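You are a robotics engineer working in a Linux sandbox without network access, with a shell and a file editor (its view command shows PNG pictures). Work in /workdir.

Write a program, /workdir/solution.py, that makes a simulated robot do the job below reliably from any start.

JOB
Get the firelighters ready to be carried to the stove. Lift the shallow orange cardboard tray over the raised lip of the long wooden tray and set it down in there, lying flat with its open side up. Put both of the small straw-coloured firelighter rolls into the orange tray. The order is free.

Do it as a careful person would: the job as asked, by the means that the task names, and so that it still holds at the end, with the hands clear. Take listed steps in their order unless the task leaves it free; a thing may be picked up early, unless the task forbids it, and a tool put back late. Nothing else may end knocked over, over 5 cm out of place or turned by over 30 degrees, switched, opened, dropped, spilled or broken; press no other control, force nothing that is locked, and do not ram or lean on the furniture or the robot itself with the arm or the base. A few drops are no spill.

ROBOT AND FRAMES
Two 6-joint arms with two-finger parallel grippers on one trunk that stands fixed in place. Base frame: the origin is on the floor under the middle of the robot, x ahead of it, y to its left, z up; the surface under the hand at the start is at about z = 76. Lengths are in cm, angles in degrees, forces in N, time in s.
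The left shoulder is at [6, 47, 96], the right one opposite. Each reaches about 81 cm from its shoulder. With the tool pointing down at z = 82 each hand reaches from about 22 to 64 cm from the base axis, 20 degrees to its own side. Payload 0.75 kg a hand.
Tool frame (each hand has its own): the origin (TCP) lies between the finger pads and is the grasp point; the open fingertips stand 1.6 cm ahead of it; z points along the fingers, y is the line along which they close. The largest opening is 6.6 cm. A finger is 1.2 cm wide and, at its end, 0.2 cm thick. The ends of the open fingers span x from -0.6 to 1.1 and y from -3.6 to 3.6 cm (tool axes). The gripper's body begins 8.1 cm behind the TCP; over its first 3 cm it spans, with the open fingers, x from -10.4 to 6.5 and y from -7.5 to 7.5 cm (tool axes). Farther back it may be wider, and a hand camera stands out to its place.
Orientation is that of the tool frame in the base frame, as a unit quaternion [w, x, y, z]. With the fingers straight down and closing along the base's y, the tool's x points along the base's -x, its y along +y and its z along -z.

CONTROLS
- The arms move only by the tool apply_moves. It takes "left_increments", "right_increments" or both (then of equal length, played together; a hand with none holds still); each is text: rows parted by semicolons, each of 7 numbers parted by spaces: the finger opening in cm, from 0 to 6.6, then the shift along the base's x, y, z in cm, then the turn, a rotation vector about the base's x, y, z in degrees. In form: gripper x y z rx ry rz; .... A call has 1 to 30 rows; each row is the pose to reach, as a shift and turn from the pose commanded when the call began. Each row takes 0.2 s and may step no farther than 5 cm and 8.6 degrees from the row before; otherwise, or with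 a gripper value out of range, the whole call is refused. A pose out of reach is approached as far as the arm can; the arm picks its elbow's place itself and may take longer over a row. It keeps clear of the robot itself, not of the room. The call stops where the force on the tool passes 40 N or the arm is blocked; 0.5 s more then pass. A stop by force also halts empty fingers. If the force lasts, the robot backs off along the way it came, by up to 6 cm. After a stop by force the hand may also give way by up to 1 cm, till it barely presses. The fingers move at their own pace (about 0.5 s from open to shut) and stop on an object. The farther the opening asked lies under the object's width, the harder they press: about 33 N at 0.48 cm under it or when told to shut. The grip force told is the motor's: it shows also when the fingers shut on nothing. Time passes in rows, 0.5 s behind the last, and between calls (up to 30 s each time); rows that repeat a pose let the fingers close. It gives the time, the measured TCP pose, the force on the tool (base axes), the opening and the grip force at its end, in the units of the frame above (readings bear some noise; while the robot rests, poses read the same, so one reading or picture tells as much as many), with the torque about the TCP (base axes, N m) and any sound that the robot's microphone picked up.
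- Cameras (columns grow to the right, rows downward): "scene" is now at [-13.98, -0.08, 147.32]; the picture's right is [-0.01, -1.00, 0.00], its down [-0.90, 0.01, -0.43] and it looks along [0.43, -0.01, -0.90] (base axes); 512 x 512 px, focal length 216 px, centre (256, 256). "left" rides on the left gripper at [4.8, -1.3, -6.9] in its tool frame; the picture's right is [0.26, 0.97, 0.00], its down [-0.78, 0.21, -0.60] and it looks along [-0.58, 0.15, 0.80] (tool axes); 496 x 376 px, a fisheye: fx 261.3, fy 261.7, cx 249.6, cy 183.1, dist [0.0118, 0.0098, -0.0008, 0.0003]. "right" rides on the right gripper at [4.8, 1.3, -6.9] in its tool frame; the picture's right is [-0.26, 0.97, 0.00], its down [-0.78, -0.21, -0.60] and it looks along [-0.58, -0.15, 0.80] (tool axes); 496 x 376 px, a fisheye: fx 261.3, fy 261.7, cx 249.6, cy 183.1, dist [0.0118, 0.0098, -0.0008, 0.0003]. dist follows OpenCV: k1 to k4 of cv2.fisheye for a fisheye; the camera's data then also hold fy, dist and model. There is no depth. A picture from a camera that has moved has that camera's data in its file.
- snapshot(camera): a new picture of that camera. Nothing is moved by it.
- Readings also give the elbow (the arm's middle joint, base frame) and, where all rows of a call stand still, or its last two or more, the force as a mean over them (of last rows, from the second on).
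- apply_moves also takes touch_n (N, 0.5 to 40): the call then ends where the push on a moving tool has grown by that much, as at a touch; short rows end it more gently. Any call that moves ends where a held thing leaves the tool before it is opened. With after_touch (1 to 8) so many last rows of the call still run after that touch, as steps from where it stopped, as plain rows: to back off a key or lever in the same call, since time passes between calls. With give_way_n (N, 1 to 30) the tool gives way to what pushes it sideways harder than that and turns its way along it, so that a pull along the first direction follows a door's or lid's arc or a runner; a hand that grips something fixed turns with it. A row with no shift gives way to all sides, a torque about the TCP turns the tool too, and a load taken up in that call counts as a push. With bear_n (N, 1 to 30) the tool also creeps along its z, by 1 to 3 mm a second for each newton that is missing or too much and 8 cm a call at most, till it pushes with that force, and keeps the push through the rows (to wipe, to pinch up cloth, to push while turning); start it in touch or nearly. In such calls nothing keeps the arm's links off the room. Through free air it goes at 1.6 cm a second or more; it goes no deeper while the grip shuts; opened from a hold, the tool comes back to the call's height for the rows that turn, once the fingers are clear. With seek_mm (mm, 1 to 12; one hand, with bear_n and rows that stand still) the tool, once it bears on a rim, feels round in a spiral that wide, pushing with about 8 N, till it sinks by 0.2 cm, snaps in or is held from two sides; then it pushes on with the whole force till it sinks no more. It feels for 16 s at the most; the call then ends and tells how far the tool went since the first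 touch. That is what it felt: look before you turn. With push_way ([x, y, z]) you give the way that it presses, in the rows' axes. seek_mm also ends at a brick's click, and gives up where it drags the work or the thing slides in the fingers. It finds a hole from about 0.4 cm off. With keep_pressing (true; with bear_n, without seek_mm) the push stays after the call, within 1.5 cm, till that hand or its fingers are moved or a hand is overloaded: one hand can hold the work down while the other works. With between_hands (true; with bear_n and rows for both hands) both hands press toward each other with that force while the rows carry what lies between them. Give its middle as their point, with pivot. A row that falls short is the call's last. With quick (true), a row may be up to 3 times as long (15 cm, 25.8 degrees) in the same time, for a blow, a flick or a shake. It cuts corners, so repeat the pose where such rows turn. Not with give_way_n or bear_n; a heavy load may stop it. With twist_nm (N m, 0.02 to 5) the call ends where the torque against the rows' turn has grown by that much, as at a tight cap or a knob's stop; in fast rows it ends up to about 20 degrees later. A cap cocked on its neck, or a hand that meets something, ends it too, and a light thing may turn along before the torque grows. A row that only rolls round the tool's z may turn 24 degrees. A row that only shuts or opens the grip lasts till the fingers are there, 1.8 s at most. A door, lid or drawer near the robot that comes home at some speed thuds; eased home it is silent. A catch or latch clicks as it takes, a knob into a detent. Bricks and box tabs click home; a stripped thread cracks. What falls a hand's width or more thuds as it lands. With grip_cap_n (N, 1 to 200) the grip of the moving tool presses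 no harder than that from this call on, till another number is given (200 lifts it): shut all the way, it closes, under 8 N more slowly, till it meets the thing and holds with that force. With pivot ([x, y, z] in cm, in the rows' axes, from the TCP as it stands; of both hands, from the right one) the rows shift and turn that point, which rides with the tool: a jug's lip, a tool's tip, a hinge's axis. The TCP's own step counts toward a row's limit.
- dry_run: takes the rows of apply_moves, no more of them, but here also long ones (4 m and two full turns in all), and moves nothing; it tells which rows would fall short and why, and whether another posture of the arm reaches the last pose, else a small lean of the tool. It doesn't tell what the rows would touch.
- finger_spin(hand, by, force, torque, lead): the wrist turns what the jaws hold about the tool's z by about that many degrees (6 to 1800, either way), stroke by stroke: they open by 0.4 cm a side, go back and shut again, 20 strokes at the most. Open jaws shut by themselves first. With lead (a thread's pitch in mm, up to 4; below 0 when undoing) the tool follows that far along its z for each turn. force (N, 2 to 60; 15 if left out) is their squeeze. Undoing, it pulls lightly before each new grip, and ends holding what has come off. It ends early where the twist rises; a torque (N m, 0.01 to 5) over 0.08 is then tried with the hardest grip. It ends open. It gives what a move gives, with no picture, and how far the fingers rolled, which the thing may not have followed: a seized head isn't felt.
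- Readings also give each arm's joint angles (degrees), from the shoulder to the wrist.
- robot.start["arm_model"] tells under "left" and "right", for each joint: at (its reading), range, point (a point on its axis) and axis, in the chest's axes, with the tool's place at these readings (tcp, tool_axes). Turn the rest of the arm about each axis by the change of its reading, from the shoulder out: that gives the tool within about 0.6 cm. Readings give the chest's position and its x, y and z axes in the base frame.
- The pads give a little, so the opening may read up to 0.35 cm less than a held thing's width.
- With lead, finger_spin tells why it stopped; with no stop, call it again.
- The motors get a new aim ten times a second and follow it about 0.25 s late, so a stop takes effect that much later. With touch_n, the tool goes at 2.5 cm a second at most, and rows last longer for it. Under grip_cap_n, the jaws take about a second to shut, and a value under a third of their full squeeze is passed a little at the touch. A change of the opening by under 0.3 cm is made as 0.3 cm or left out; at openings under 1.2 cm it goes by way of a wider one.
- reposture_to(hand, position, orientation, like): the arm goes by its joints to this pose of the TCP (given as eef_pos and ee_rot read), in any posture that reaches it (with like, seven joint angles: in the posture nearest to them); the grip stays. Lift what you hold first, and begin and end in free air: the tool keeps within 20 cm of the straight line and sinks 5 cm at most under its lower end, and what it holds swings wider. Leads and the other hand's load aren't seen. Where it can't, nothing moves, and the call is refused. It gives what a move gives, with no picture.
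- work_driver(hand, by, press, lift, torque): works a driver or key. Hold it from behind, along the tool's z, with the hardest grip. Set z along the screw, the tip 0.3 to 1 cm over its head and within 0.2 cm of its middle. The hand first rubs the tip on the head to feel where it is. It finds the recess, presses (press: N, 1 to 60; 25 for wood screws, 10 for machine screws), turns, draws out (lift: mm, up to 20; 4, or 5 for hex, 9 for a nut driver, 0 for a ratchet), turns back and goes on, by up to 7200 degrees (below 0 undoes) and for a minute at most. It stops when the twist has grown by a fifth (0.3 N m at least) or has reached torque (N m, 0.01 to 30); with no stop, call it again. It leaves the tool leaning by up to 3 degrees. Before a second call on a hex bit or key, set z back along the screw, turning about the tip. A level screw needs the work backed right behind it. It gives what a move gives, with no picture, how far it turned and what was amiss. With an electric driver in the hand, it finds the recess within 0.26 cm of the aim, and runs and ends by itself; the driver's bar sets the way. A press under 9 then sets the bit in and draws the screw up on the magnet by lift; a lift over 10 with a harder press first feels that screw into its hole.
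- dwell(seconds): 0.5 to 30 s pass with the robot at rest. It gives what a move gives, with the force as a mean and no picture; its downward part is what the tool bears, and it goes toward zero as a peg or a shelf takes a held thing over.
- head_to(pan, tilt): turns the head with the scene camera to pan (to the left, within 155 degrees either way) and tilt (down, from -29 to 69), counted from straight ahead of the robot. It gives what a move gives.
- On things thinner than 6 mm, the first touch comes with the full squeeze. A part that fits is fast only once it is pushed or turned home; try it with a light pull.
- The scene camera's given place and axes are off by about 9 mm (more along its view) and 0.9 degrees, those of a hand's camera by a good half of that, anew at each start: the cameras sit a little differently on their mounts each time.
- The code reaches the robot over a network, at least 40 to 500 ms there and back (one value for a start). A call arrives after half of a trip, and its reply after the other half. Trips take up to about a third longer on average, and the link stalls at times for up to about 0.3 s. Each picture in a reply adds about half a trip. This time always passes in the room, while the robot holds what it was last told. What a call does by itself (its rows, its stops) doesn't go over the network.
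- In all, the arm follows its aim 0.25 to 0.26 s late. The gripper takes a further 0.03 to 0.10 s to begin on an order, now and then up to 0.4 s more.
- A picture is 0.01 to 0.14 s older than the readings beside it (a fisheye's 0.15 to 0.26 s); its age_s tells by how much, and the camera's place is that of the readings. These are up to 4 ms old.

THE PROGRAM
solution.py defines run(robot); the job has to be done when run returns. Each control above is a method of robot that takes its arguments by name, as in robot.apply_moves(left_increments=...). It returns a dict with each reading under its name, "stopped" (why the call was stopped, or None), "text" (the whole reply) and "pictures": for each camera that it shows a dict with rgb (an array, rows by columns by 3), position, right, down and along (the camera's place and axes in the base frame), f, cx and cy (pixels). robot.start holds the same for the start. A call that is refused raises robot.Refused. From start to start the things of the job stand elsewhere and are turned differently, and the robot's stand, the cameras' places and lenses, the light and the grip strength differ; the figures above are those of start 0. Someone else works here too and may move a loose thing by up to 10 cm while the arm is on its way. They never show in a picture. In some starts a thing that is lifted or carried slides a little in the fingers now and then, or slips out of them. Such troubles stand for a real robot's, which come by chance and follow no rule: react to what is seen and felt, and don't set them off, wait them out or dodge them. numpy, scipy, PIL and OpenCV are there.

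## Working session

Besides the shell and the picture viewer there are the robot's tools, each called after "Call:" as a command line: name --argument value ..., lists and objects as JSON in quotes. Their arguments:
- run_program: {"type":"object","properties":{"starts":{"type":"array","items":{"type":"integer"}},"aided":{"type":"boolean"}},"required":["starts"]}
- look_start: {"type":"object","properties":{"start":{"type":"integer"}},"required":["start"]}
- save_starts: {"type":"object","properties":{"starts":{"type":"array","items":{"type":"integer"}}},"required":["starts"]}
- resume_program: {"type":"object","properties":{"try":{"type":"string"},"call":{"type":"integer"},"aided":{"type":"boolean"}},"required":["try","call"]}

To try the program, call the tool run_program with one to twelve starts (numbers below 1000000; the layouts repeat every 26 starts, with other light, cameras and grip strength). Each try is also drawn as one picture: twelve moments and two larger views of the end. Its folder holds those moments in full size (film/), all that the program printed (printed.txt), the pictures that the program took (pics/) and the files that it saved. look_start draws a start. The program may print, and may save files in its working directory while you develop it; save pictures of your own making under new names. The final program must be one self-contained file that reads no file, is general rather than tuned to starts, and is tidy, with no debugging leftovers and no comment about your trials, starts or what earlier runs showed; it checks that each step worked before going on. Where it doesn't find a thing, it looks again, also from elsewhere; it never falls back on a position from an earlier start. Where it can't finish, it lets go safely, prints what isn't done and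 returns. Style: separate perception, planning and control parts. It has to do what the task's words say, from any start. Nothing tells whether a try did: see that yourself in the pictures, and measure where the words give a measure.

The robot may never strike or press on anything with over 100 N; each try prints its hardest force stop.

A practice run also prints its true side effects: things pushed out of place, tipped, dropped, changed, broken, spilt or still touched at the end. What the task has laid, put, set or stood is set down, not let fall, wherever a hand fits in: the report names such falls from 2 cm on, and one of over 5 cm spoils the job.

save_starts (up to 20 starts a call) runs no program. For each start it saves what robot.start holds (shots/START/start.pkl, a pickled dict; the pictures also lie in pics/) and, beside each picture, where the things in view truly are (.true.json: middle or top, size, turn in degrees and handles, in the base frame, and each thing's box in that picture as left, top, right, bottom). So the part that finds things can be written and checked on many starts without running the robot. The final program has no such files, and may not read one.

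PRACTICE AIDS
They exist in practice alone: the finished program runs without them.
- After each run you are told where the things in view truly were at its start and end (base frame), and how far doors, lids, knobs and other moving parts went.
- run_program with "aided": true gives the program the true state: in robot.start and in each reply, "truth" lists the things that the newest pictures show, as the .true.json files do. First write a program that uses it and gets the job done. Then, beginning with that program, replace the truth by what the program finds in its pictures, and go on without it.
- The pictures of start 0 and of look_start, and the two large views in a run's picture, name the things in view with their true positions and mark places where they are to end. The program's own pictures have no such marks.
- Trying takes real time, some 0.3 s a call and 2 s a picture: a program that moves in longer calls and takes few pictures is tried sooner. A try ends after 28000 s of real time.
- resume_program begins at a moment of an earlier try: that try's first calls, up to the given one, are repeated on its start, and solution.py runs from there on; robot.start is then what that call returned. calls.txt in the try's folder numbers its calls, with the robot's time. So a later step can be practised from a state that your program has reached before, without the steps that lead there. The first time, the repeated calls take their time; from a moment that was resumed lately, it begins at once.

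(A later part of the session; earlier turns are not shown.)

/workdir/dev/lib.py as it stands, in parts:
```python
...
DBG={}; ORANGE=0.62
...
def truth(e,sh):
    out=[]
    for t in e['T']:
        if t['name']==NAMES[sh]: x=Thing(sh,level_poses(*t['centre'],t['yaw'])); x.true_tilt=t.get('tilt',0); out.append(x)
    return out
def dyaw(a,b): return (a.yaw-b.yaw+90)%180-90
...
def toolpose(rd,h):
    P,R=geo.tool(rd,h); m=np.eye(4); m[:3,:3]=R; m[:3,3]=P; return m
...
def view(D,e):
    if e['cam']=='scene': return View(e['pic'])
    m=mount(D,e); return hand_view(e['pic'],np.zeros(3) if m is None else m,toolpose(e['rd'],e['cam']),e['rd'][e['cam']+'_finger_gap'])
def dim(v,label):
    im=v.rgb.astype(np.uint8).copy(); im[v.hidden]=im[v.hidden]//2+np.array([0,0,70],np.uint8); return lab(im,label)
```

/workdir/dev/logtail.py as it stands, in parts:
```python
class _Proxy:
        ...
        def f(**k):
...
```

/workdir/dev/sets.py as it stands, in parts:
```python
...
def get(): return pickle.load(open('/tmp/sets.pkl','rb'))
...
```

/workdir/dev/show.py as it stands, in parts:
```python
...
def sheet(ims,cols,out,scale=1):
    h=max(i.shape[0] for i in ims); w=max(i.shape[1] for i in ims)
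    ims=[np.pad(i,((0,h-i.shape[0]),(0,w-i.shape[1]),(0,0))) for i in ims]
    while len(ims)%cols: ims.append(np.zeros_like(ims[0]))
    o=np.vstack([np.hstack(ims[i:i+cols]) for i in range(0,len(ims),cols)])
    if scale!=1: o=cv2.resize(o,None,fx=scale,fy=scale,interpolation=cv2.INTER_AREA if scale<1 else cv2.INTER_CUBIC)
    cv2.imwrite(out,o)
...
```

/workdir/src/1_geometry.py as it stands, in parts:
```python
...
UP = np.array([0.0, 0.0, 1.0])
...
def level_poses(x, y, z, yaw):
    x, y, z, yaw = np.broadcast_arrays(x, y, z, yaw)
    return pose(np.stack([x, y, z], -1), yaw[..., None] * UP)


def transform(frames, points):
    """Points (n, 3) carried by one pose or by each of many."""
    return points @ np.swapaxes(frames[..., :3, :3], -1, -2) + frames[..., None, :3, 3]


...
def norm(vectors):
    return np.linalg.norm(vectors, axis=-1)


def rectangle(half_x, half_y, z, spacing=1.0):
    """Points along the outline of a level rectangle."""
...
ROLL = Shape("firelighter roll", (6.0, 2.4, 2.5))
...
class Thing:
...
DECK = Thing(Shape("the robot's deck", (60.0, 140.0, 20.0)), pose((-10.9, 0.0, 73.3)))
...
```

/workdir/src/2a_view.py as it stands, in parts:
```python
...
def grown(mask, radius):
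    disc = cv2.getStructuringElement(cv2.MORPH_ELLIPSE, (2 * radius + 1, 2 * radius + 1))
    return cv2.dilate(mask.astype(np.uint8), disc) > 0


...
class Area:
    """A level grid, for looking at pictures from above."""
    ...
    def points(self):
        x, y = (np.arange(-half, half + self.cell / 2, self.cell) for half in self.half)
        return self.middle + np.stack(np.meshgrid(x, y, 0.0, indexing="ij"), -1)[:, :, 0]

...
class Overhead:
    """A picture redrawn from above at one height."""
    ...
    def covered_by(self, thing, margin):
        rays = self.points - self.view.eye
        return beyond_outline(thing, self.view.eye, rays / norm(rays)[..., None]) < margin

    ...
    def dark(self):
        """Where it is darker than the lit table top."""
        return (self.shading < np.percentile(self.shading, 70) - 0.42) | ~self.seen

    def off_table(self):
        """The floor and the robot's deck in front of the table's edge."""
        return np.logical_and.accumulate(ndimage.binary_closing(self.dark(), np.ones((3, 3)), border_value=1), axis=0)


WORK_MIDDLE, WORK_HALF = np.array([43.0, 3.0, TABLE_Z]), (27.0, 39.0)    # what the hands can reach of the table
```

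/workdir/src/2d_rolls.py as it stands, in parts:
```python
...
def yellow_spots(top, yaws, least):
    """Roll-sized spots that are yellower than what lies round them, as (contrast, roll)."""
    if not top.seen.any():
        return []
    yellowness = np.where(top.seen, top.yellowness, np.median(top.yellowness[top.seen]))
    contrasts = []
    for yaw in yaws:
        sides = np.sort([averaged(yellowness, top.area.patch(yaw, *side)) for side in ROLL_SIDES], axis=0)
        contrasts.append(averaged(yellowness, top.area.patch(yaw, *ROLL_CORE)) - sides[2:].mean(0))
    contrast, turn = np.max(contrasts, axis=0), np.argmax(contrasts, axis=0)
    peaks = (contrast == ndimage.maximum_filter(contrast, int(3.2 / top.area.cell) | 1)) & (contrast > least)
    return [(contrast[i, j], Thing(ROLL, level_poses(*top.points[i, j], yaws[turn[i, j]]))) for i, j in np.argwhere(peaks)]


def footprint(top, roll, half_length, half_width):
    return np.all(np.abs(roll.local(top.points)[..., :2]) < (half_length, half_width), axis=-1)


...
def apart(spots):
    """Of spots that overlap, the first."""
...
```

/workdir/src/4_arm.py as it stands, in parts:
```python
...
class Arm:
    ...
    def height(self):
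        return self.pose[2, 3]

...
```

```bash
cd /workdir && cat src/4_arm.py dev/aided_job.py dev/logtail.py dev/lib.py dev/sets.py dev/logs.py dev/show.py
```

```text
# ======================================================================================
# Control: the arms
# ======================================================================================

ROWS_PER_CALL = 21
TRAVEL_STEP, CARRY_STEP, FINE_STEP = 3.5, 2.5, 0.6    # longest shift of a row
TURN_STEP = 8.0
RISE_LAG = 2.4          # friction keeps a rising tool about this far below its command
TOUCH_N = 24.0          # friction alone changes the force reading by nearly this much
BEARING_N = 10.0        # an upward force that friction does not explain


class Setback(Exception):
    """A step did not work out; the table has to be looked at anew."""


class Link:
    """The robot's controls, and its newest readings."""

    def __init__(self, robot):
        self.robot, self.readings = robot, robot.start

    def call(self, control, **arguments):
        try:
            reply = getattr(self.robot, control)(**arguments)
        except self.robot.Refused as refusal:
            raise Setback(f"{control} was refused: {refusal}") from refusal
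        if "left_eef_pos" in reply:
            self.readings = reply
        return reply

    def picture(self, camera):
        return self.call("snapshot", camera=camera)["pictures"][camera]


class Arm:
    """Moves one tool, allowing for the way it trails its command."""

    def __init__(self, link, hand):
        self.link, self.hand = link, hand
        self.reach = Reach(link.readings["arm_model"][hand], np.array(link.readings["chest position"]))
        self.command = self.pose
        self.opening = WIDE_OPEN
        self.trail = np.zeros(6)    # from the command to the tool, as last seen after coming down

    @property
    def pose(self):
        w, x, y, z = self.link.readings[f"{self.hand}_ee_rot"]
        return pose(self.link.readings[f"{self.hand}_eef_pos"], Rotation.from_quat([x, y, z, w]).as_rotvec(degrees=True))

    @property
    def height(self):
        return self.pose[2, 3]

    @property
    def gap(self):
        return self.link.readings[f"{self.hand}_finger_gap"]

    @property
    def lift_force(self):
        return self.link.readings[f"{self.hand}_contact_force"][2]

    def rows(self, poses):
        steps = (difference(self.command, target) for target in poses)
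        text = "; ".join(" ".join(f"{value:.3f}" for value in (self.opening, *step)) for step in steps)
        return {f"{self.hand}_increments": text}

    def follow(self, target, step, **options):
        """Lead the command to the target, easing in and out. Tells whether it got there."""
        probe = self.reach.way(self.command, target, np.linspace(0, 1, 13))
        parts = np.array([difference(a, b) for a, b in zip(probe, probe[1:])])
        count = 12 * max(norm(parts[:, :3]).max() / step, norm(parts[:, 3:]).max() / TURN_STEP)
        speeds = np.concatenate([[0.35, 0.7], np.ones(max(int(np.ceil(count - 2.1)), 0)), [0.7, 0.35]])
        way = self.reach.way(self.command, target, np.cumsum(speeds) / speeds.sum())
        for poses in np.array_split(way, int(np.ceil(len(way) / ROWS_PER_CALL))):
            reply = self.link.call("apply_moves", **self.rows(poses), **options)
            if reply["stopped"] or "out of reach" in reply["text"]:
                passed = [self.command, *poses]
                self.command = min(passed, key=lambda row: norm(difference(row, self.pose) * [1, 1, 1, .1, .1, .1]))
                return False
            self.command = poses[-1]
        return True

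    def go(self, target, step=TRAVEL_STEP, **options):
        return self.follow(displaced(target, -self.trail), step, **options)

    def come_down(self, target, step=CARRY_STEP, **options):
        arrived = self.go(target, step, **options)
        if arrived:
            self.trail = difference(self.command, self.pose)
        return arrived

    def settle(self, target):
        """Come down slowly to the target, or till the tool bears on something. Tells the height left."""
        for _ in range(4):
            if self.come_down(target, FINE_STEP, touch_n=TOUCH_N) or self.lift_force > BEARING_N:
                break
        return self.height - target[2, 3]

    def rise(self, height, step=CARRY_STEP):
        """Go straight up to at least this height. Tells whether nothing stopped the hand."""
        for _ in range(3):
            missing = height - self.height
            if missing < 0.3:
                break
            by = max(height + RISE_LAG - self.command[2, 3], missing)
            if not self.follow(shifted(self.command, by * UP), step):
                return False
        return True

    def grip(self, opening, **options):
        self.opening = opening
        self.link.call("apply_moves", **self.rows([self.command]), **options)

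class G:
    def __init__(s,edge,boxes): s.edge=edge; s.b=boxes
    def distance(s,p): return np.min([b.distance(p) for b in s.b],0)
    def room(s,p): return np.minimum(p[...,0]-max(s.edge,22.8), s.b[-1].distance(p*[1,1,0]))
@dataclass
class Sc:
    tray:Thing; carton:Thing; rolls:list; ground:object
    @property
    def things(s): return [s.tray,s.carton,*s.rolls]
NAMES={CARTON:'firelighter carton',TRAY:'kindling tray',ROLL:'firelighter'}
def truths(robot,sh): return [Thing(sh,level_poses(*t['centre'],t['yaw'])) for t in robot.truth if t['name']==NAMES[sh]]
def brief(robot): return [(t['name'][-6:],t['centre'],t['yaw'],t['tilt']) for t in robot.truth if t['name'] in NAMES.values()]
def park(hand): return pose((24,38 if hand=='left' else -38,103))@POINTING_DOWN
def run(robot):
    link=Link(robot); arms={h:Arm(link,h) for h in ('left','right')}
    for a in arms.values(): a.go(park(a.hand))
    link.call('head_to',pan=0,tilt=55); link.picture('left'); link.picture('right')
    def look(arm,thing):
        link.picture(arm.hand); c=truths(robot,thing.shape)
        if not c: raise Setback('not seen')
        t=min(c,key=lambda t:norm(t.centre-thing.centre))
        if t.pose[:3,0]@thing.pose[:3,0]<0: t.pose=t.pose@pose(turn=180*UP)
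        if norm(t.centre-thing.centre)>1: raise Setback(f'moved {thing.shape.name} {thing.centre} {t.centre} hand {arm.pose[:3,3]}')
        return t
    for it in range(9):
        link.picture('scene')
        KN={'slide viewer':(64.3,0),'tin of metal polish':(31,-59),'battery tester':(54,40),'counting money jar':(60.5,-32),'money jar lid':(59.9,-32),'battery tester button':(52,38)}
        ox,oy=[np.array(t['centre'][:2])-KN[t['name']] for t in robot.start['truth']+robot.truth if t['name'] in KN][0]
        b=[Thing(Shape('jar',(12,12,15)),pose((60.5+ox,-32+oy,83.5))),Thing(Shape('v',(11.2,10,9)),pose((64.3+ox,oy,80.5))),Thing(Shape('sl',(12,11.5,.3)),pose((53.5+ox,-16.75+oy,76.1)))]
        S=Sc(truths(robot,TRAY)[0],truths(robot,CARTON)[0],truths(robot,ROLL),G(20+ox,b))
        P=Planner({h:a.reach for h,a in arms.items()},S)
        if not S.tray.surrounds(S.carton.centre) or S.carton.centre[2]>78.2: t=P.toward(S.carton,S.tray)
        else:
            left=[r for r in S.rolls if not S.carton.surrounds(r.centre)]
            if not left: print('DONE'); return
            t=cheapest(P.toward(r,S.carton) for r in left)
        if t is None: print('NO PLAN'); return
        arm=arms[t.hand]; H=HANDLING[t.thing.shape]; g=t.thing.pose@t.grasp; put=t.place@t.grasp
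        try:
            arm.opening=WIDE_OPEN
            arm.go(shifted(g,11*UP)); arm.come_down(shifted(g,7.5*UP)); look(arm,t.thing)
            arm.opening=t.opening; arm.come_down(shifted(g,3.3*UP)); link.picture('scene'); look(arm,t.thing)
            ok=arm.settle(g); look(arm,t.thing)
            arm.grip(0,grip_cap_n=H.squeeze)
            if not H.held[0]<arm.gap<H.held[1]: raise Setback('empty')
            lift=6.5 if t.container else 4.2
            ok=arm.rise(g[2,3]+lift); link.picture(arm.hand)
            if not H.held[0]<arm.gap<H.held[1]: raise Setback('lost')
            above=shifted(put,(arm.command[2,3]-put[2,3])*UP)
            ok=arm.follow(above,CARRY_STEP); link.picture(arm.hand); link.picture('scene')
            if not H.held[0]<arm.gap<H.held[1]: raise Setback('lost')
            arm.come_down(shifted(put,(5.5 if t.container is S.tray else 3.5)*UP)); link.picture(arm.hand); link.picture('scene')
            ok=arm.settle(shifted(put,-0.2*UP)); link.picture(arm.hand)
            arm.grip(H.release)
        except Setback as s:
            print('SETBACK',len(robot.log),str(s)[:30],arm.gap); arm.grip(max(arm.opening,H.release))
        arm.rise(88); link.picture(arm.hand); arm.opening=WIDE_OPEN; arm.go(park(arm.hand))


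class _Proxy:
    def __init__(s, robot):
        s._r = robot; s.start = robot.start; s.Refused = robot.Refused; s.log = [('start', {}, s._pack(robot.start), '')]; s.truth = robot.start.get('truth')
    def _pack(s, o):
        o = dict(o); o['pictures'] = {c: dict(p, rgb=cv2.imencode('.png', p['rgb'])[1]) for c, p in o.get('pictures', {}).items()}; return o
    def __getattr__(s, name):
        def f(**k):
            import sys
            o = getattr(s._r, name)(**k)
            fr = sys._getframe(); names = []
            while fr: names.append(fr.f_code.co_name); fr = fr.f_back
            tag = '/'.join([n for n in names[::-1] if n not in ('f', 'call', '<module>', 'run', '_run', 'follow', 'go', '_run_code', '_run_module_as_main')][-5:])
            s.log.append((name, k, s._pack(o), tag))
            if o.get('pictures'): s.truth = o.get('truth')
            if o.get('stopped') or 'out of reach' in o.get('text', '') or 'sound' in o.get('text','') or 'heard' in o.get('text',''):
                print('#', len(s.log) - 1, tag[-25:], [l[:70] for l in o['text'].split('\n') if not l.startswith(('left_', 'right_', 'chest', 'head', 'time', 'left joints', 'right joints'))])
            return o
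        return f
_run = run
def run(robot):
    import pickle
    p = _Proxy(robot)
    try: _run(p)
    finally: pickle.dump(p.log, open('log.pkl', 'wb'))
import glob,sys,time
sys.path.insert(0,'/workdir/dev')
DBG={}; ORANGE=0.62
for f in sorted(glob.glob('/workdir/src/[1-4]*.py')): exec(compile(open(f).read(),f,'exec'))
from sets import get,parked; from show import sheet,lab; import geo
np.set_printoptions(precision=2,suppress=True,linewidth=200)
NAMES={CARTON:'firelighter carton',TRAY:'kindling tray',ROLL:'firelighter'}
def truth(e,sh):
    out=[]
    for t in e['T']:
        if t['name']==NAMES[sh]: x=Thing(sh,level_poses(*t['centre'],t['yaw'])); x.true_tilt=t.get('tilt',0); out.append(x)
    return out
def dyaw(a,b): return (a.yaw-b.yaw+90)%180-90
def outline(im,view,th,col,s=1):
    c=th.corners
    for i in range(8):
        for b in (1,2,4):
            if not i&b: cv2.polylines(im,[np.round(((view.project(np.linspace(c[i],c[i|b],12))+.5)*s-.5)*16).astype(np.int32)],False,col,1,cv2.LINE_AA,4)
def toolpose(rd,h):
    P,R=geo.tool(rd,h); m=np.eye(4); m[:3,:3]=R; m[:3,3]=P; return m
_M={}
def mount(D,e):
    k=(e['run'],e['cam'])
    if k not in _M:
        S=[x for x in D if x['run']==e['run'] and x['cam']==e['cam'] and x['rd'][e['cam']+'_finger_gap']>6.5][:2]
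        _M[k]=measure_mount_error([x['pic'] for x in S],toolpose(S[-1]['rd'],e['cam'])) if S else None
    return _M[k]
def view(D,e):
    if e['cam']=='scene': return View(e['pic'])
    m=mount(D,e); return hand_view(e['pic'],np.zeros(3) if m is None else m,toolpose(e['rd'],e['cam']),e['rd'][e['cam']+'_finger_gap'])
def dim(v,label):
    im=v.rgb.astype(np.uint8).copy(); im[v.hidden]=im[v.hidden]//2+np.array([0,0,70],np.uint8); return lab(im,label)
"""pictures with truth: lists of dict(id, cam, pic, rd, T)"""
import sys,os,pickle,glob; sys.path.insert(0,'/workdir/dev')
from logs import *; from data import start
JOB=('firelighter carton','kindling tray','firelighter')
def build(runs):
    out=[]
    for s in range(40):
        d,T=start(s)
        for c in T: out.append(dict(id=f's{s}',cam=c,pic=d['pictures'][c],rd=d,T=T[c],tag='start',run=f's{s}',i=0))
    for r in runs:
        if not os.path.exists(r+'/log.pkl'): continue
        for i,c,p,rd,T,tag in shots(load(r)):
            if T and i>0: out.append(dict(id=f"{r.split('/')[-1].replace('_start','-')}:{i}",cam=c,pic=p,rd={k:v for k,v in rd.items() if k not in('pictures','truth','text')},T=T,tag=tag,run=r,i=i))
    return out
def get(): return pickle.load(open('/tmp/sets.pkl','rb'))
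def parked(e): return e['cam']=='scene' and e['tag']!='start' and e['rd']['left_eef_pos'][1]>35 and e['rd']['right_eef_pos'][1]<-35
if __name__=='__main__':
    o=build(sys.argv[1:]); pickle.dump(o,open('/tmp/sets.pkl','wb')); print(len(o),sum(map(parked,o)))
import pickle,cv2,numpy as np,glob
def load(path):
    L=pickle.load(open(path if path.endswith('.pkl') else path+'/log.pkl','rb')); out=[]
    for e in L:
        if len(e)==3: e=(*e,'')
        for c,p in e[2].get('pictures',{}).items():
            if p['rgb'].ndim<3: p['rgb']=cv2.imdecode(p['rgb'],1)
        out.append(e)
    return out
def shots(L):
    """(index, cam, picture, last readings, truth, tag)"""
    rd=L[0][2]
    for i,(n,k,o,tag) in enumerate(L):
        if 'left_eef_pos' in o: rd=o
        for c,p in o.get('pictures',{}).items(): yield i,c,p,rd,o.get('truth'),tag
import pickle,sys,cv2,numpy as np
def sheet(ims,cols,out,scale=1):
    h=max(i.shape[0] for i in ims); w=max(i.shape[1] for i in ims)
    ims=[np.pad(i,((0,h-i.shape[0]),(0,w-i.shape[1]),(0,0))) for i in ims]
    while len(ims)%cols: ims.append(np.zeros_like(ims[0]))
    o=np.vstack([np.hstack(ims[i:i+cols]) for i in range(0,len(ims),cols)])
    if scale!=1: o=cv2.resize(o,None,fx=scale,fy=scale,interpolation=cv2.INTER_AREA if scale<1 else cv2.INTER_CUBIC)
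    cv2.imwrite(out,o)
def lab(rgb,t):
    im=np.ascontiguousarray(rgb[...,::-1]); cv2.putText(im,str(t),(30,20),0,.6,(0,0,0),3); cv2.putText(im,str(t),(30,20),0,.6,(0,255,0),1); return im
```

```bash
cd /workdir && cat dev/t_ground.py dev/t_roll.py dev/t_roll2.py dev/t_carton2.py dev/events.py; ls /tmp/*.pkl; ls runs/006_start2 runs/006_start2/film
```

```text
from lib import *
import pickle
D=get(); C=pickle.load(open('/tmp/trays.pkl','rb')); ims=[]; seen=set()
for e in D:
    if not(parked(e) and e['run'] not in seen and e['id'] in C): continue
    seen.add(e['run']); v=View(e['pic']); tr=Thing(TRAY,C[e['id']]); ca,_=find_carton(v,tr)
    cs=likely_rolls(v,Area(WORK_MIDDLE+1.4*UP,WORK_HALF,0.4),tr,ca); t0=time.time(); G=Ground(v,[tr,ca,cs[0][1],cs[1][1]])
    im=cv2.remap(e['pic']['rgb'],DBG['top'].pixels.astype(np.float32),None,cv2.INTER_LINEAR)
    m=np.zeros_like(im); m[...,1]=np.clip(G.bare*50,0,200); m[...,0]=np.clip(G.heights*20,0,255); m[...,2]=(G.heights>0)*90
    ims+=[lab(cv2.resize(x[::-1,::-1],None,fx=1.4,fy=1.4),e['id'] if x is im else '') for x in(im,m)]
print(time.time()-t0); sheet(ims,6,'../v/a.png')
from lib import *
import pickle
D=get(); C=pickle.load(open('/tmp/trays.pkl','rb')); R=[]; bad=[]
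for e in D:
    if e['id'] not in C or e['cam']!='scene' or e['id'] in('s2','s19'): continue
    v=View(e['pic']); tr=Thing(TRAY,C[e['id']]); off=tr.centre-truth(e,TRAY)[0].centre; ca,_=find_carton(v,tr)
    DBG['f']={}; cs=likely_rolls(v,Area(WORK_MIDDLE+1.4*UP,WORK_HALF,0.4),tr,ca or tr)
    T=truth(e,ROLL)
    tt=[max([(s,r) for s,r in cs if norm((r.centre-off-t.centre)[:2])<2.5],default=(0,None),key=lambda x:x[0]) for t in T]
    fa=[(s,r) for s,r in cs if all(norm((r.centre-off-t.centre)[:2])>2.5 for t in T)][0]
    if not T: continue
    w=min(tt,key=lambda x:x[0]); R.append((w[0],fa[0],max(abs(dyaw(r,t)) for (s,r),t in zip(tt,T) if r)))
    if w[0]<fa[0]*1.15: bad.append((w[0]/fa[0],e['id'],'T %.3f'%w[0],w[1] and DBG['f'][id(w[1])],'F %.3f'%fa[0],(fa[1].centre-off)[:2].round(),DBG['f'][id(fa[1])]))
R=np.array(R); print(len(R),np.percentile(R*100,[0,5,50,95,100],0)); print('contrast rough busy y80 red rim seen expl')
for b in sorted(bad,key=lambda b:b[0])[:20]: print(*b[1:])
from lib import *
import pickle
D=get(); C=pickle.load(open('/tmp/trays.pkl','rb')); rows=[]; cnt={}
for e in D:
    if e['id'] not in C or e['cam']!='scene' or e['id'] in('s2','s19'): continue
    cnt[e['run']]=cnt.get(e['run'],0)+1
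    v=View(e['pic']); off=C[e['id']][:3,3]-truth(e,TRAY)[0].centre
    r,g,b=np.moveaxis(smoothed(v.rgb,.5),-1,0)
    A=Area(WORK_MIDDLE+1.4*UP,WORK_HALF,0.4); px=v.project(A.points); seen=v.shows(px)
    fa=v.at((1.6*g-.6*r-b)/(g+30),px); fc=v.at((1.5*g-.6*r-b)/255,px); y=(fa+fc)/2
    L=v.at(np.log(g+b+30),px); rough=np.abs(L-smoothed(L,2.5)); warm=v.at(v.warmth,px); red=v.at(v.redness,px); br=v.at(g,px)
    best=np.full(seen.shape,-9.); by=np.zeros(seen.shape); yy=np.where(seen,y,np.median(y))
    for yaw in np.arange(0,180,15):
        s=np.sort([averaged(yy,A.patch(yaw,*x)) for x in ROLL_SIDES],0); sc=averaged(yy,A.patch(yaw,*ROLL_CORE))-(s[-1]+s[-2])/2
        by=np.where(sc>best,yaw,by); best=np.maximum(best,sc)
    T=truth(e,ROLL); P=A.points; got=set()
    tr=Thing(TRAY,C[e['id']]); ca,_=find_carton(v,tr); rays=P-v.eye; rays/=norm(rays)[...,None]
    known=beyond_outline(tr,v.eye,rays)<1.2
    if ca: known|=beyond_outline(ca,v.eye,rays)<1.2
    known|=beyond_outline(DECK,v.eye,rays)<1.0
    busy=(smoothed(rough,1.0)>.055)|(~seen)
    for i,j in np.argwhere((best==ndimage.maximum_filter(best,9))&(best>.02)):
        th=Thing(ROLL,level_poses(*P[i,j],by[i,j])); l=np.abs(th.local(P)); core=(l[...,0]<2.6)&(l[...,1]<.9); body=(l[...,0]<3)&(l[...,1]<1.3)
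        ring=(l[...,0]<6)&(l[...,1]<4.4)&~((l[...,0]<4.2)&(l[...,1]<2.6))
        d=[norm((P[i,j]-off-t.centre)[:2]) for t in T]; lab_=1 if d and min(d)<2.5 else 0 if not d or min(d)>4 else -1
        if lab_==1: got.add(np.argmin(d))
        rows.append((e['id'],lab_,(P[i,j]-off)[:2].round(),np.array([best[i,j],rough[body].mean(),np.median(rough[ring]),fa[core].mean(),red[core].mean(),warm[core].mean(),br[core].mean()/255,np.mean(known[core]),np.mean(~seen[body]),np.mean((busy&~known)[ring]),np.mean(red[ring]>ORANGE)]),e['tag']=='start'))
    for k,t in enumerate(T):
        if k not in got: print('missed',e['id'],t.centre)
pickle.dump(rows,open('/tmp/rows.pkl','wb'))
X=np.array([r[3] for r in rows if r[1]==1]); print('score rough ringrough ya red warm bright known hidbody busy ringorange'); np.set_printoptions(precision=3)
for q in(0,2,50,98,100): print(np.percentile(X,q,0))
from lib import *
import pickle,os
D=get(); R=[]
C=pickle.load(open('/tmp/trays.pkl','rb')) if os.path.exists('/tmp/trays.pkl') else {}
for e in D:
    if e['cam']!='scene' or not(parked(e) or e['tag']=='start') or not truth(e,TRAY) or not truth(e,CARTON): continue
    v=View(e['pic'])
    if e['id'] not in C: C[e['id']]=find_tray(v).pose
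    t=Thing(TRAY,C[e['id']]); TT=truth(e,TRAY)[0]; T=truth(e,CARTON)[0]; t0=time.time()
    c,cost=find_carton(v,t)
    if c is None: print(e['id'],'none'); continue
    rel=t.local(c.centre)*np.sign(t.pose[:3,0]@TT.pose[:3,0])-TT.local(T.centre)
    f=DBG['carton']; other=min([s for s,p in f if norm(p-f[0][1])>6],default=99)
    r=[*rel[:2],(dyaw(c,t)-dyaw(T,TT)+90)%180-90,cost,f[1][0],other,T.centre[2]>77.4,time.time()-t0]; R.append(r)
    if norm(rel[:2])>.8 or cost>22 or other<60 or abs(r[2])>3: print(e['id'],np.array(r),T.true_tilt)
pickle.dump(C,open('/tmp/trays.pkl','wb'))
R=np.array(R)
for k in(0,1): r=R[R[:,6]==k]; print(len(r),np.median(r,0),r.std(0),sep='\n')
"""in-hand motion and outside moves, from truth in a log"""
import sys; sys.path.insert(0,'/workdir/dev')
from logs import *; from geo import tool
np.set_printoptions(precision=1,suppress=True,linewidth=200)
for r in sys.argv[1:]:
    L=load(r); print('==',r); prev={}; rel=None
    for i,c,p,rd,T,tag in shots(L):
        if not T: continue
        held=[h for h in('left','right') if rd[h+'_grip_force']>3]
        cur=[(t['name'][-6:],np.array(t['centre']),t['yaw'],t['tilt']) for t in T if t['name'] in('firelighter carton','kindling tray','firelighter')]
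        hi=None
        if held:
            P,R=tool(rd,held[0]); k=[x for x in cur if x[0]!='g tray' and x[0]==('carton' if rd[held[0]+'_finger_gap']<1.2 else 'ighter')]
            if k:
                hi=min(k,key=lambda x:np.linalg.norm(x[1]-P)); q=(hi[1]-P)@R; ry=(hi[2]-np.degrees(np.arctan2(R[1,0],R[0,0]))+45)%90-45
                new=np.array([*q,ry/10,hi[3]/10])
                if (rel is not None and np.abs(new-rel).max()>.7) or hi[3]>7 and (rel is None or abs(hi[3]/10-rel[4])>.2): print('  ',i,'inhand',hi[0],'was',rel,'now',new,'gap',rd[held[0]+'_finger_gap'],'z',round(P[2],1),'at',hi[1])
                rel=new
        else: rel=None
        for x in cur:
            old=prev.get(x[0],[])
            if old and x is not hi and (x[0]!='ighter' or len(old)==2):
                o=min(old,key=lambda o:np.linalg.norm(o[1]-x[1]))
                if np.linalg.norm(o[1]-x[1])>.8 or abs(o[3]-x[3])>4: print('  ',i,'moved',x[0],o[1:],'->',x[1:],'hands',np.array(rd['left_eef_pos']),np.array(rd['right_eef_pos']))
        for n in set(x[0] for x in cur):
            k=[x for x in cur if x[0]==n]
            if n=='ighter' and len(k)==1 and len(prev.get(n,[]))==2: k=k+[max(prev[n],key=lambda o:np.linalg.norm(o[1]-k[0][1]))]
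            prev[n]=k
/tmp/rows.pkl
/tmp/sets.pkl
/tmp/trays.pkl
runs/006_start2:
calls.txt
film
film.png
log.pkl
pics
printed.txt
solution.py

runs/006_start2/film:
00_0s.png
01_13s.png
02_22s.png
03_30s.png
04_39s.png
05_51s.png
06_67s.png
07_77s.png
08_88s.png
09_94s.png
10_105s.png
11_114s.png
```

View /workdir/v/a.png

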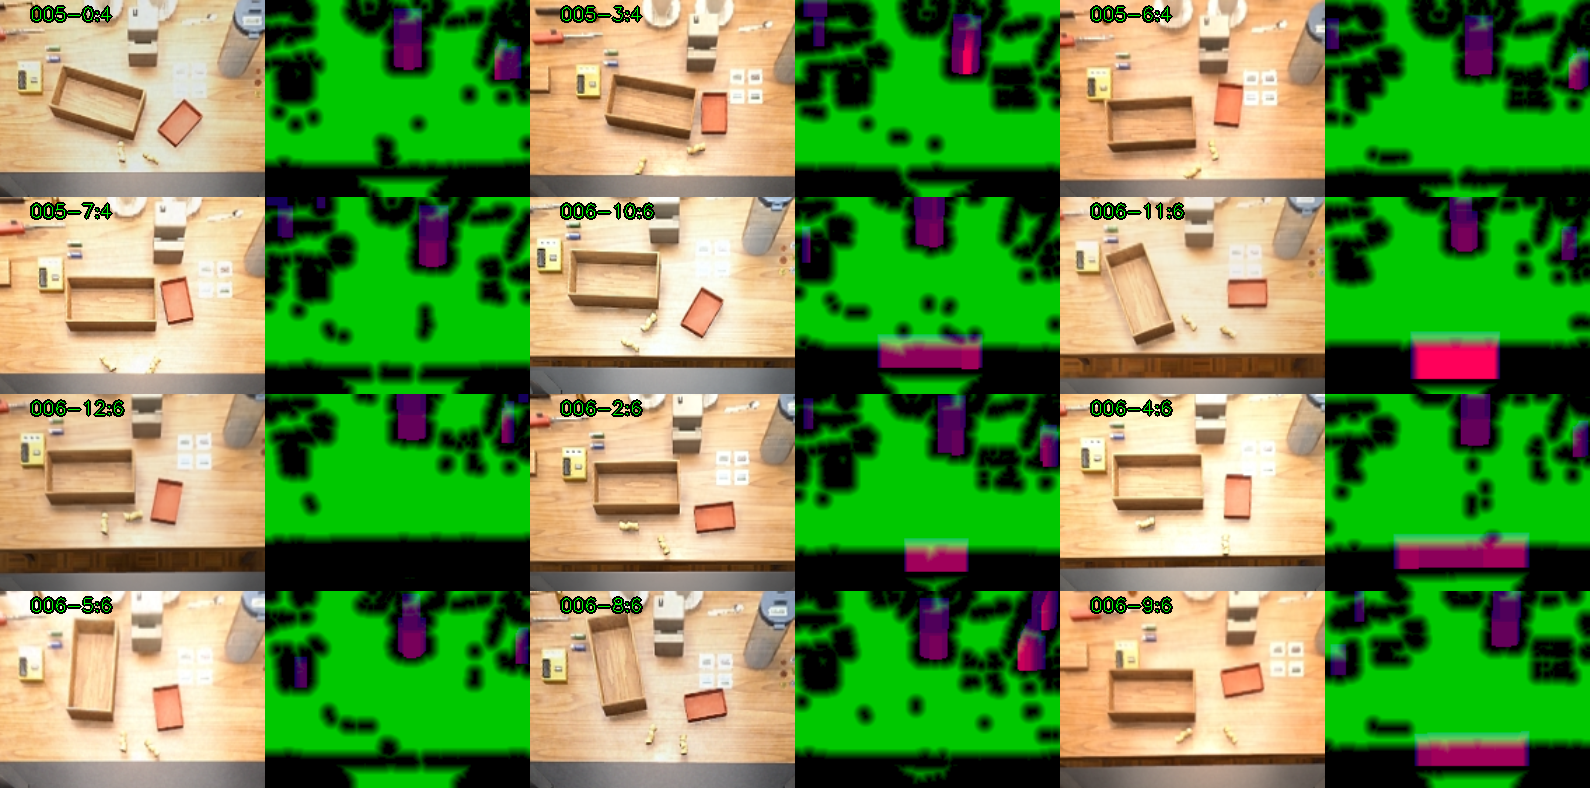

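```bash
cd /workdir && python - <<'E'
import re
p='src/2a_view.py'; s=open(p).read()
a=s.index('    def off_table(self):'); b=s.index('\n\nWORK_MIDDLE')
s=s[:a]+'''    def off_table(self):
        """The floor and the robot's deck in front of the table's edge."""
        lower = ndimage.binary_closing(self.dark() | self.covered_by(DECK, 0.0), np.ones((7, 1)), border_value=1)
        depth = ndimage.median_filter(np.logical_and.accumulate(lower, axis=0).sum(0), int(40 / self.area.cell))
        return np.arange(len(lower))[:, None] < depth
'''+s[b:]
open(p,'w').write(s)
E
cd dev && python t_ground.py && python t_roll.py | cut -c1-220 | head -24
python - <<'E'
from lib import *
D=get(); ims=[]
for e in D:
    if e['cam']=='scene' or e['tag']=='start': continue
    tp=toolpose(e['rd'],e['cam']); R=truth(e,ROLL)
    if not R: continue
    r=min(R,key=lambda r:norm(r.centre-tp[:3,3]))
    if norm((r.centre-tp[:3,3])[:2])<4 and e['run'][-8:] in('5_start0','6_start5'):
        v=view(D,e); im=dim(v,f"{e['id']} z{tp[2,3]:.0f} g{e['rd'][e['cam']+'_finger_gap']:.1f}"); ims.append(im)
print(len(ims)); sheet(ims[:20],5,'../v/b.png',.62)
E
```

```text
0.08974480628967285
90 [[   0.      1.42  100.  ]
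 [   4.77    1.87  200.  ]
 [   8.27    3.73 1000.  ]
 [   9.      6.66 3000.  ]
 [   9.      7.91 3400.  ]]
contrast rough busy y80 red rim seen expl
005-0:147 T 0.000 None F 0.064 [50. 10.] [0.11 0.23 0.   0.09 0.41 0.   1.   1.  ]
006-5:6 T 0.030 [0.07 0.05 0.09 0.13 0.22 0.   1.   0.  ] F 0.052 [65. 31.] [0.06 0.08 0.19 0.12 0.15 0.   1.   0.  ]
006-5:31 T 0.029 [0.06 0.05 0.1  0.13 0.22 0.   1.   0.  ] F 0.047 [65. 32.] [0.06 0.08 0.22 0.13 0.13 0.   1.   0.  ]
005-0:101 T 0.040 [0.05 0.06 0.09 0.13 0.14 0.   1.   0.  ] F 0.056 [63. 30.] [0.06 0.17 0.12 0.17 0.13 0.25 1.   0.4 ]
005-0:4 T 0.052 [0.05 0.08 0.11 0.12 0.24 0.   1.   0.08] F 0.065 [64. 30.] [0.07 0.13 0.12 0.18 0.05 0.   1.   0.  ]
s39 T 0.067 [0.07 0.15 0.   0.2  0.19 0.   1.   0.  ] F 0.071 [ 34. -14.] [0.07 0.07 0.04 0.08 0.22 0.   1.   0.22]
005-0:75 T 0.044 [0.05 0.06 0.07 0.13 0.15 0.   1.   0.  ] F 0.042 [63. 30.] [0.05 0.16 0.13 0.17 0.15 0.32 1.   0.49]
s18 T 0.089 [0.1  0.14 0.11 0.14 0.3  0.   1.   0.  ] F 0.079 [56. 41.] [0.11 0.17 0.12 0.21 0.29 0.   1.   0.  ]
005-0:58 T 0.054 [0.05 0.07 0.04 0.13 0.14 0.   1.   0.  ] F 0.047 [63. 30.] [0.06 0.16 0.13 0.17 0.15 0.32 1.   0.49]
32
```

View /workdir/v/b.png

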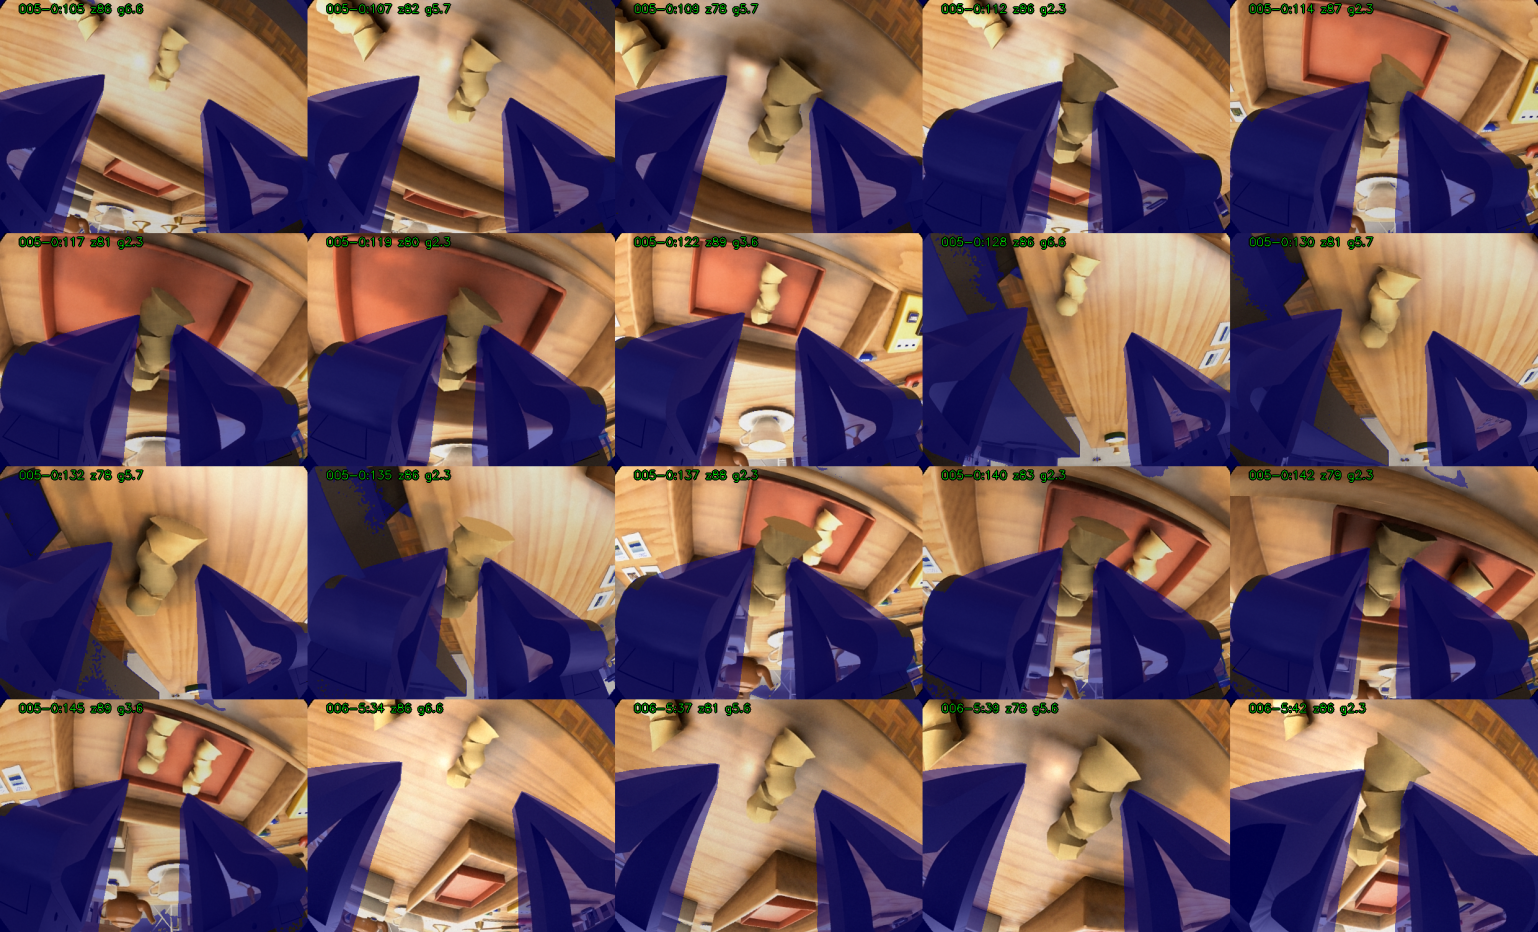

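```bash
cd /workdir/dev && cat > t_roll3.py <<'E'
from lib import *
D=get(); ims=[]; R=[]; rng=np.random.default_rng(0)
for e in D:
    if e['cam']=='scene' or e['tag']=='start': continue
    tp=toolpose(e['rd'],e['cam']); T=truth(e,ROLL); gap=e['rd'][e['cam']+'_finger_gap']
    if not T or tp[2,3]<80.5 or e['rd'][e['cam']+'_grip_force']>3: continue
    r=min(T,key=lambda r:norm(r.centre-tp[:3,3]))
    if norm((r.centre-tp[:3,3])[:2])>4: continue
    v=view(D,e); t0=time.time()
    top=Overhead(v,Area(r.centre+[*rng.normal(0,1,2),.3],(9,9),.2))
    S=apart(sorted(yellow_spots(top,np.arange(0,180,6),0.015),key=lambda s:-s[0])); dt=time.time()-t0
    k=min(range(len(S)),key=lambda i:norm((S[i][1].centre-r.centre)[:2])); c,f=S[k]
    fa=max([s for s,x in S if all(norm((x.centre-t.centre)[:2])>2.5 for t in T)],default=0)
    R.append([c,fa,*(f.centre-r.centre)[:2],dyaw(f,r),tp[2,3],dt])
    im=cv2.remap(e['pic']['rgb'],top.pixels.astype(np.float32),None,cv2.INTER_LINEAR); y=np.clip((top.yellowness-np.median(top.yellowness[top.seen]))*1500+60,0,255).astype(np.uint8)*top.seen
    o=[]
    for m in(im,np.dstack([y]*3)):
        m=cv2.resize(m,None,fx=1.4,fy=1.4)
        for s,x in S[:3]:
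            if s<.025: continue
            q=(transform(x.pose,rectangle(3,1.2,0,9))-top.points[0,0])[:,1::-1]/.2*1.4; cv2.polylines(m,[np.round(q).astype(np.int32)],True,(0,255,0) if x is f else (0,0,255),1)
        o.append(m)
    o=np.hstack(o)[...,::-1].copy(); cv2.putText(o,f"{e['id']} {c:.3f}/{fa:.3f} {dyaw(f,r):.0f}",(2,10),0,.4,(0,255,255),1); ims.append(o)
R=np.array(R); print(len(R)); np.set_printoptions(precision=3); print(np.percentile(R,[0,5,50,95,100],0)); sheet(ims[:48],6,'../v/a.png')
E
python t_roll3.py
```

```text
60
[[  0.052   0.02   -1.454  -2.33  -26.     81.31    0.14 ]
 [  0.09    0.026  -0.746  -1.52  -17.05   81.416   0.141]
 [  0.143   0.038   0.238   0.011   2.     86.11    0.145]
 [  0.307   0.083   0.845   1.145  15.     88.993   0.151]
 [  0.32    0.106   1.212   1.335  18.     89.54    0.153]]
```

View /workdir/v/a.png

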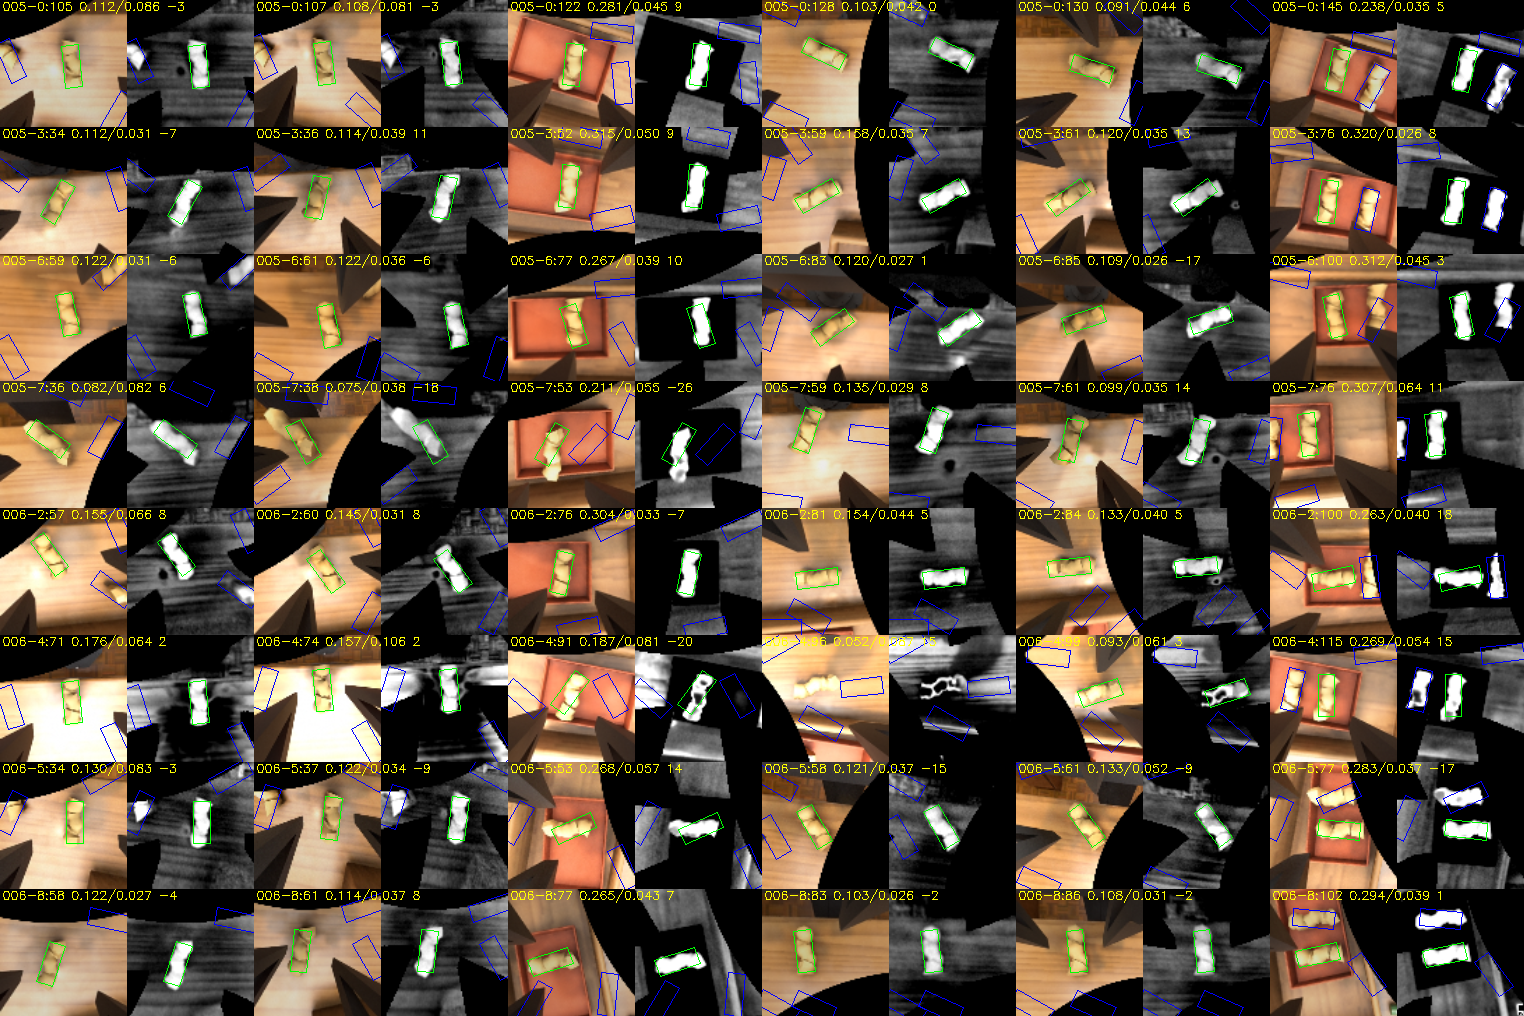

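```bash
cd /workdir && python - <<'E'
p='src/2d_rolls.py'; s=open(p).read()
s=s.replace('''    if not top.seen.any():
        return []
    yellowness = np.where(top.seen, top.yellowness, np.median(top.yellowness[top.seen]))
''','''    if not top.seen.any():
        return []
    yellowness = np.where(top.seen, top.yellowness, np.median(top.yellowness[top.seen]))
''')
s+='''

def rolls_in_sight(view, middle):
    """The rolls that a hand camera sees round this point, at its height."""
    top = Overhead(view, Area(middle + 0.3 * UP, (10, 10), 0.2))
    top.yellowness = ndimage.grey_closing(top.yellowness, footprint=grown(np.pad([[True]], 3), 3))    # fills highlights
    redness = top.map(view.redness)
    found = []
    for contrast, roll in sorted(yellow_spots(top, np.arange(0, 180, 10), 0.035), key=lambda spot: -spot[0]):
        level = top.yellowness[footprint(top, roll, 2.6, 0.75)].mean() - 0.45 * contrast
        yellow = ndimage.binary_opening((top.yellowness > level) & top.seen, np.ones((3, 3)))
        for _ in range(3):
            body = yellow & footprint(top, roll, 4.4, 1.9)
            if body.sum() < 50:
                break
            spread, axes = np.linalg.eigh(np.cov(top.points[body][:, :2].T))
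            roll = Thing(ROLL, level_poses(*top.points[body].mean(0)[:2], middle[2], np.degrees(np.arctan2(*axes[::-1, 1]))))
        else:
            width, length = np.sqrt(12 * spread)
            ring = footprint(top, roll, 5.4, 2.9) & ~footprint(top, roll, 4.4, 1.9)
            DBG['f'][id(roll)]=np.array([contrast,length,width,body.sum()*.04,yellow[ring].mean(),top.seen[ring].mean(),np.median(redness[body]),top.roughness[body].mean(),np.median(top.yellowness[body])])
            found.append((contrast, roll))
    return apart(found)
'''
open(p,'w').write(s)
E
cd dev && cat > t_roll3.py <<'E'
from lib import *
import pickle
D=get(); R=[]; F=[]; rng=np.random.default_rng(0)
for e in D:
    if e['cam']=='scene' or e['tag']=='start': continue
    tp=toolpose(e['rd'],e['cam']); T=truth(e,ROLL)
    if tp[2,3]<80.5 or tp[2,3]>92 or e['rd'][e['cam']+'_grip_force']>3: continue
    v=view(D,e); DBG['f']={}
    r=min(T,key=lambda r:norm(r.centre-tp[:3,3]),default=None)
    near=r is not None and norm((r.centre-tp[:3,3])[:2])<4
    S=rolls_in_sight(v,r.centre+[*rng.normal(0,1,2),0] if near else np.array([*tp[:2,3],77.25]))
    if near and not any(norm((x.centre-r.centre)[:2])<2.8 for s,x in S): print('missed',e['id'])
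    for s,x in S:
        d=min([norm((x.centre-t.centre)[:2]) for t in T],default=9)
        if near and norm((x.centre-r.centre)[:2])<2.8: R.append((e['id'],np.array([*DBG['f'][id(x)],*(x.centre-r.centre)[:2],dyaw(x,r)])))
        elif d>4: F.append((e['id'],DBG['f'][id(x)],x.centre))
pickle.dump((R,F),open('/tmp/rf.pkl','wb'))
np.set_printoptions(precision=3); print(len(R),len(F),'contrast len wid area ringyellow ringseen red rough yel dx dy dyaw'); print(np.percentile([r[1] for r in R],[0,3,10,50,90,97,100],0)); print(np.percentile([r[1] for r in F],[0,10,50,90,100],0))
E
python t_roll3.py
```

```text
missed 005-7:38
59 174 contrast len wid area ringyellow ringseen red rough yel dx dy dyaw
[[  0.076   6.182   1.884  11.4     0.      0.748   0.062   0.109   0.131  -1.233  -2.528 -13.034]
 [  0.093   6.353   1.909  11.83    0.      0.768   0.188   0.131   0.133  -1.147  -1.693  -9.789]
 [  0.102   6.489   1.96   11.912   0.      0.779   0.258   0.144   0.142  -0.633  -1.207  -8.426]
 [  0.141   6.857   2.085  13.72    0.      0.922   0.323   0.216   0.16    0.182  -0.136  -2.55 ]
 [  0.249   7.908   2.243  16.432   0.039   1.      0.354   0.384   0.188   0.596   1.048   1.351]
 [  0.271   8.642   2.527  18.302   0.18    1.      0.379   0.489   0.211   0.83    1.189   1.955]
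 [  0.283   8.876   2.619  20.04    0.296   1.      0.399   0.564   0.226   1.155   1.86    2.073]]
[[ 0.035  2.775  0.808  4.6    0.     0.127  0.094  0.022 -0.093]
 [ 0.036  4.451  1.509  7.424  0.     0.471  0.29   0.056  0.04 ]
 [ 0.045  6.548  2.954 15.4    0.101  0.69   0.463  0.161  0.072]
 [ 0.076  8.14   3.421 25.008  0.506  0.942  0.494  0.696  0.127]
 [ 0.115 10.05   3.585 28.92   0.703  1.     0.68   1.396  0.184]]
```

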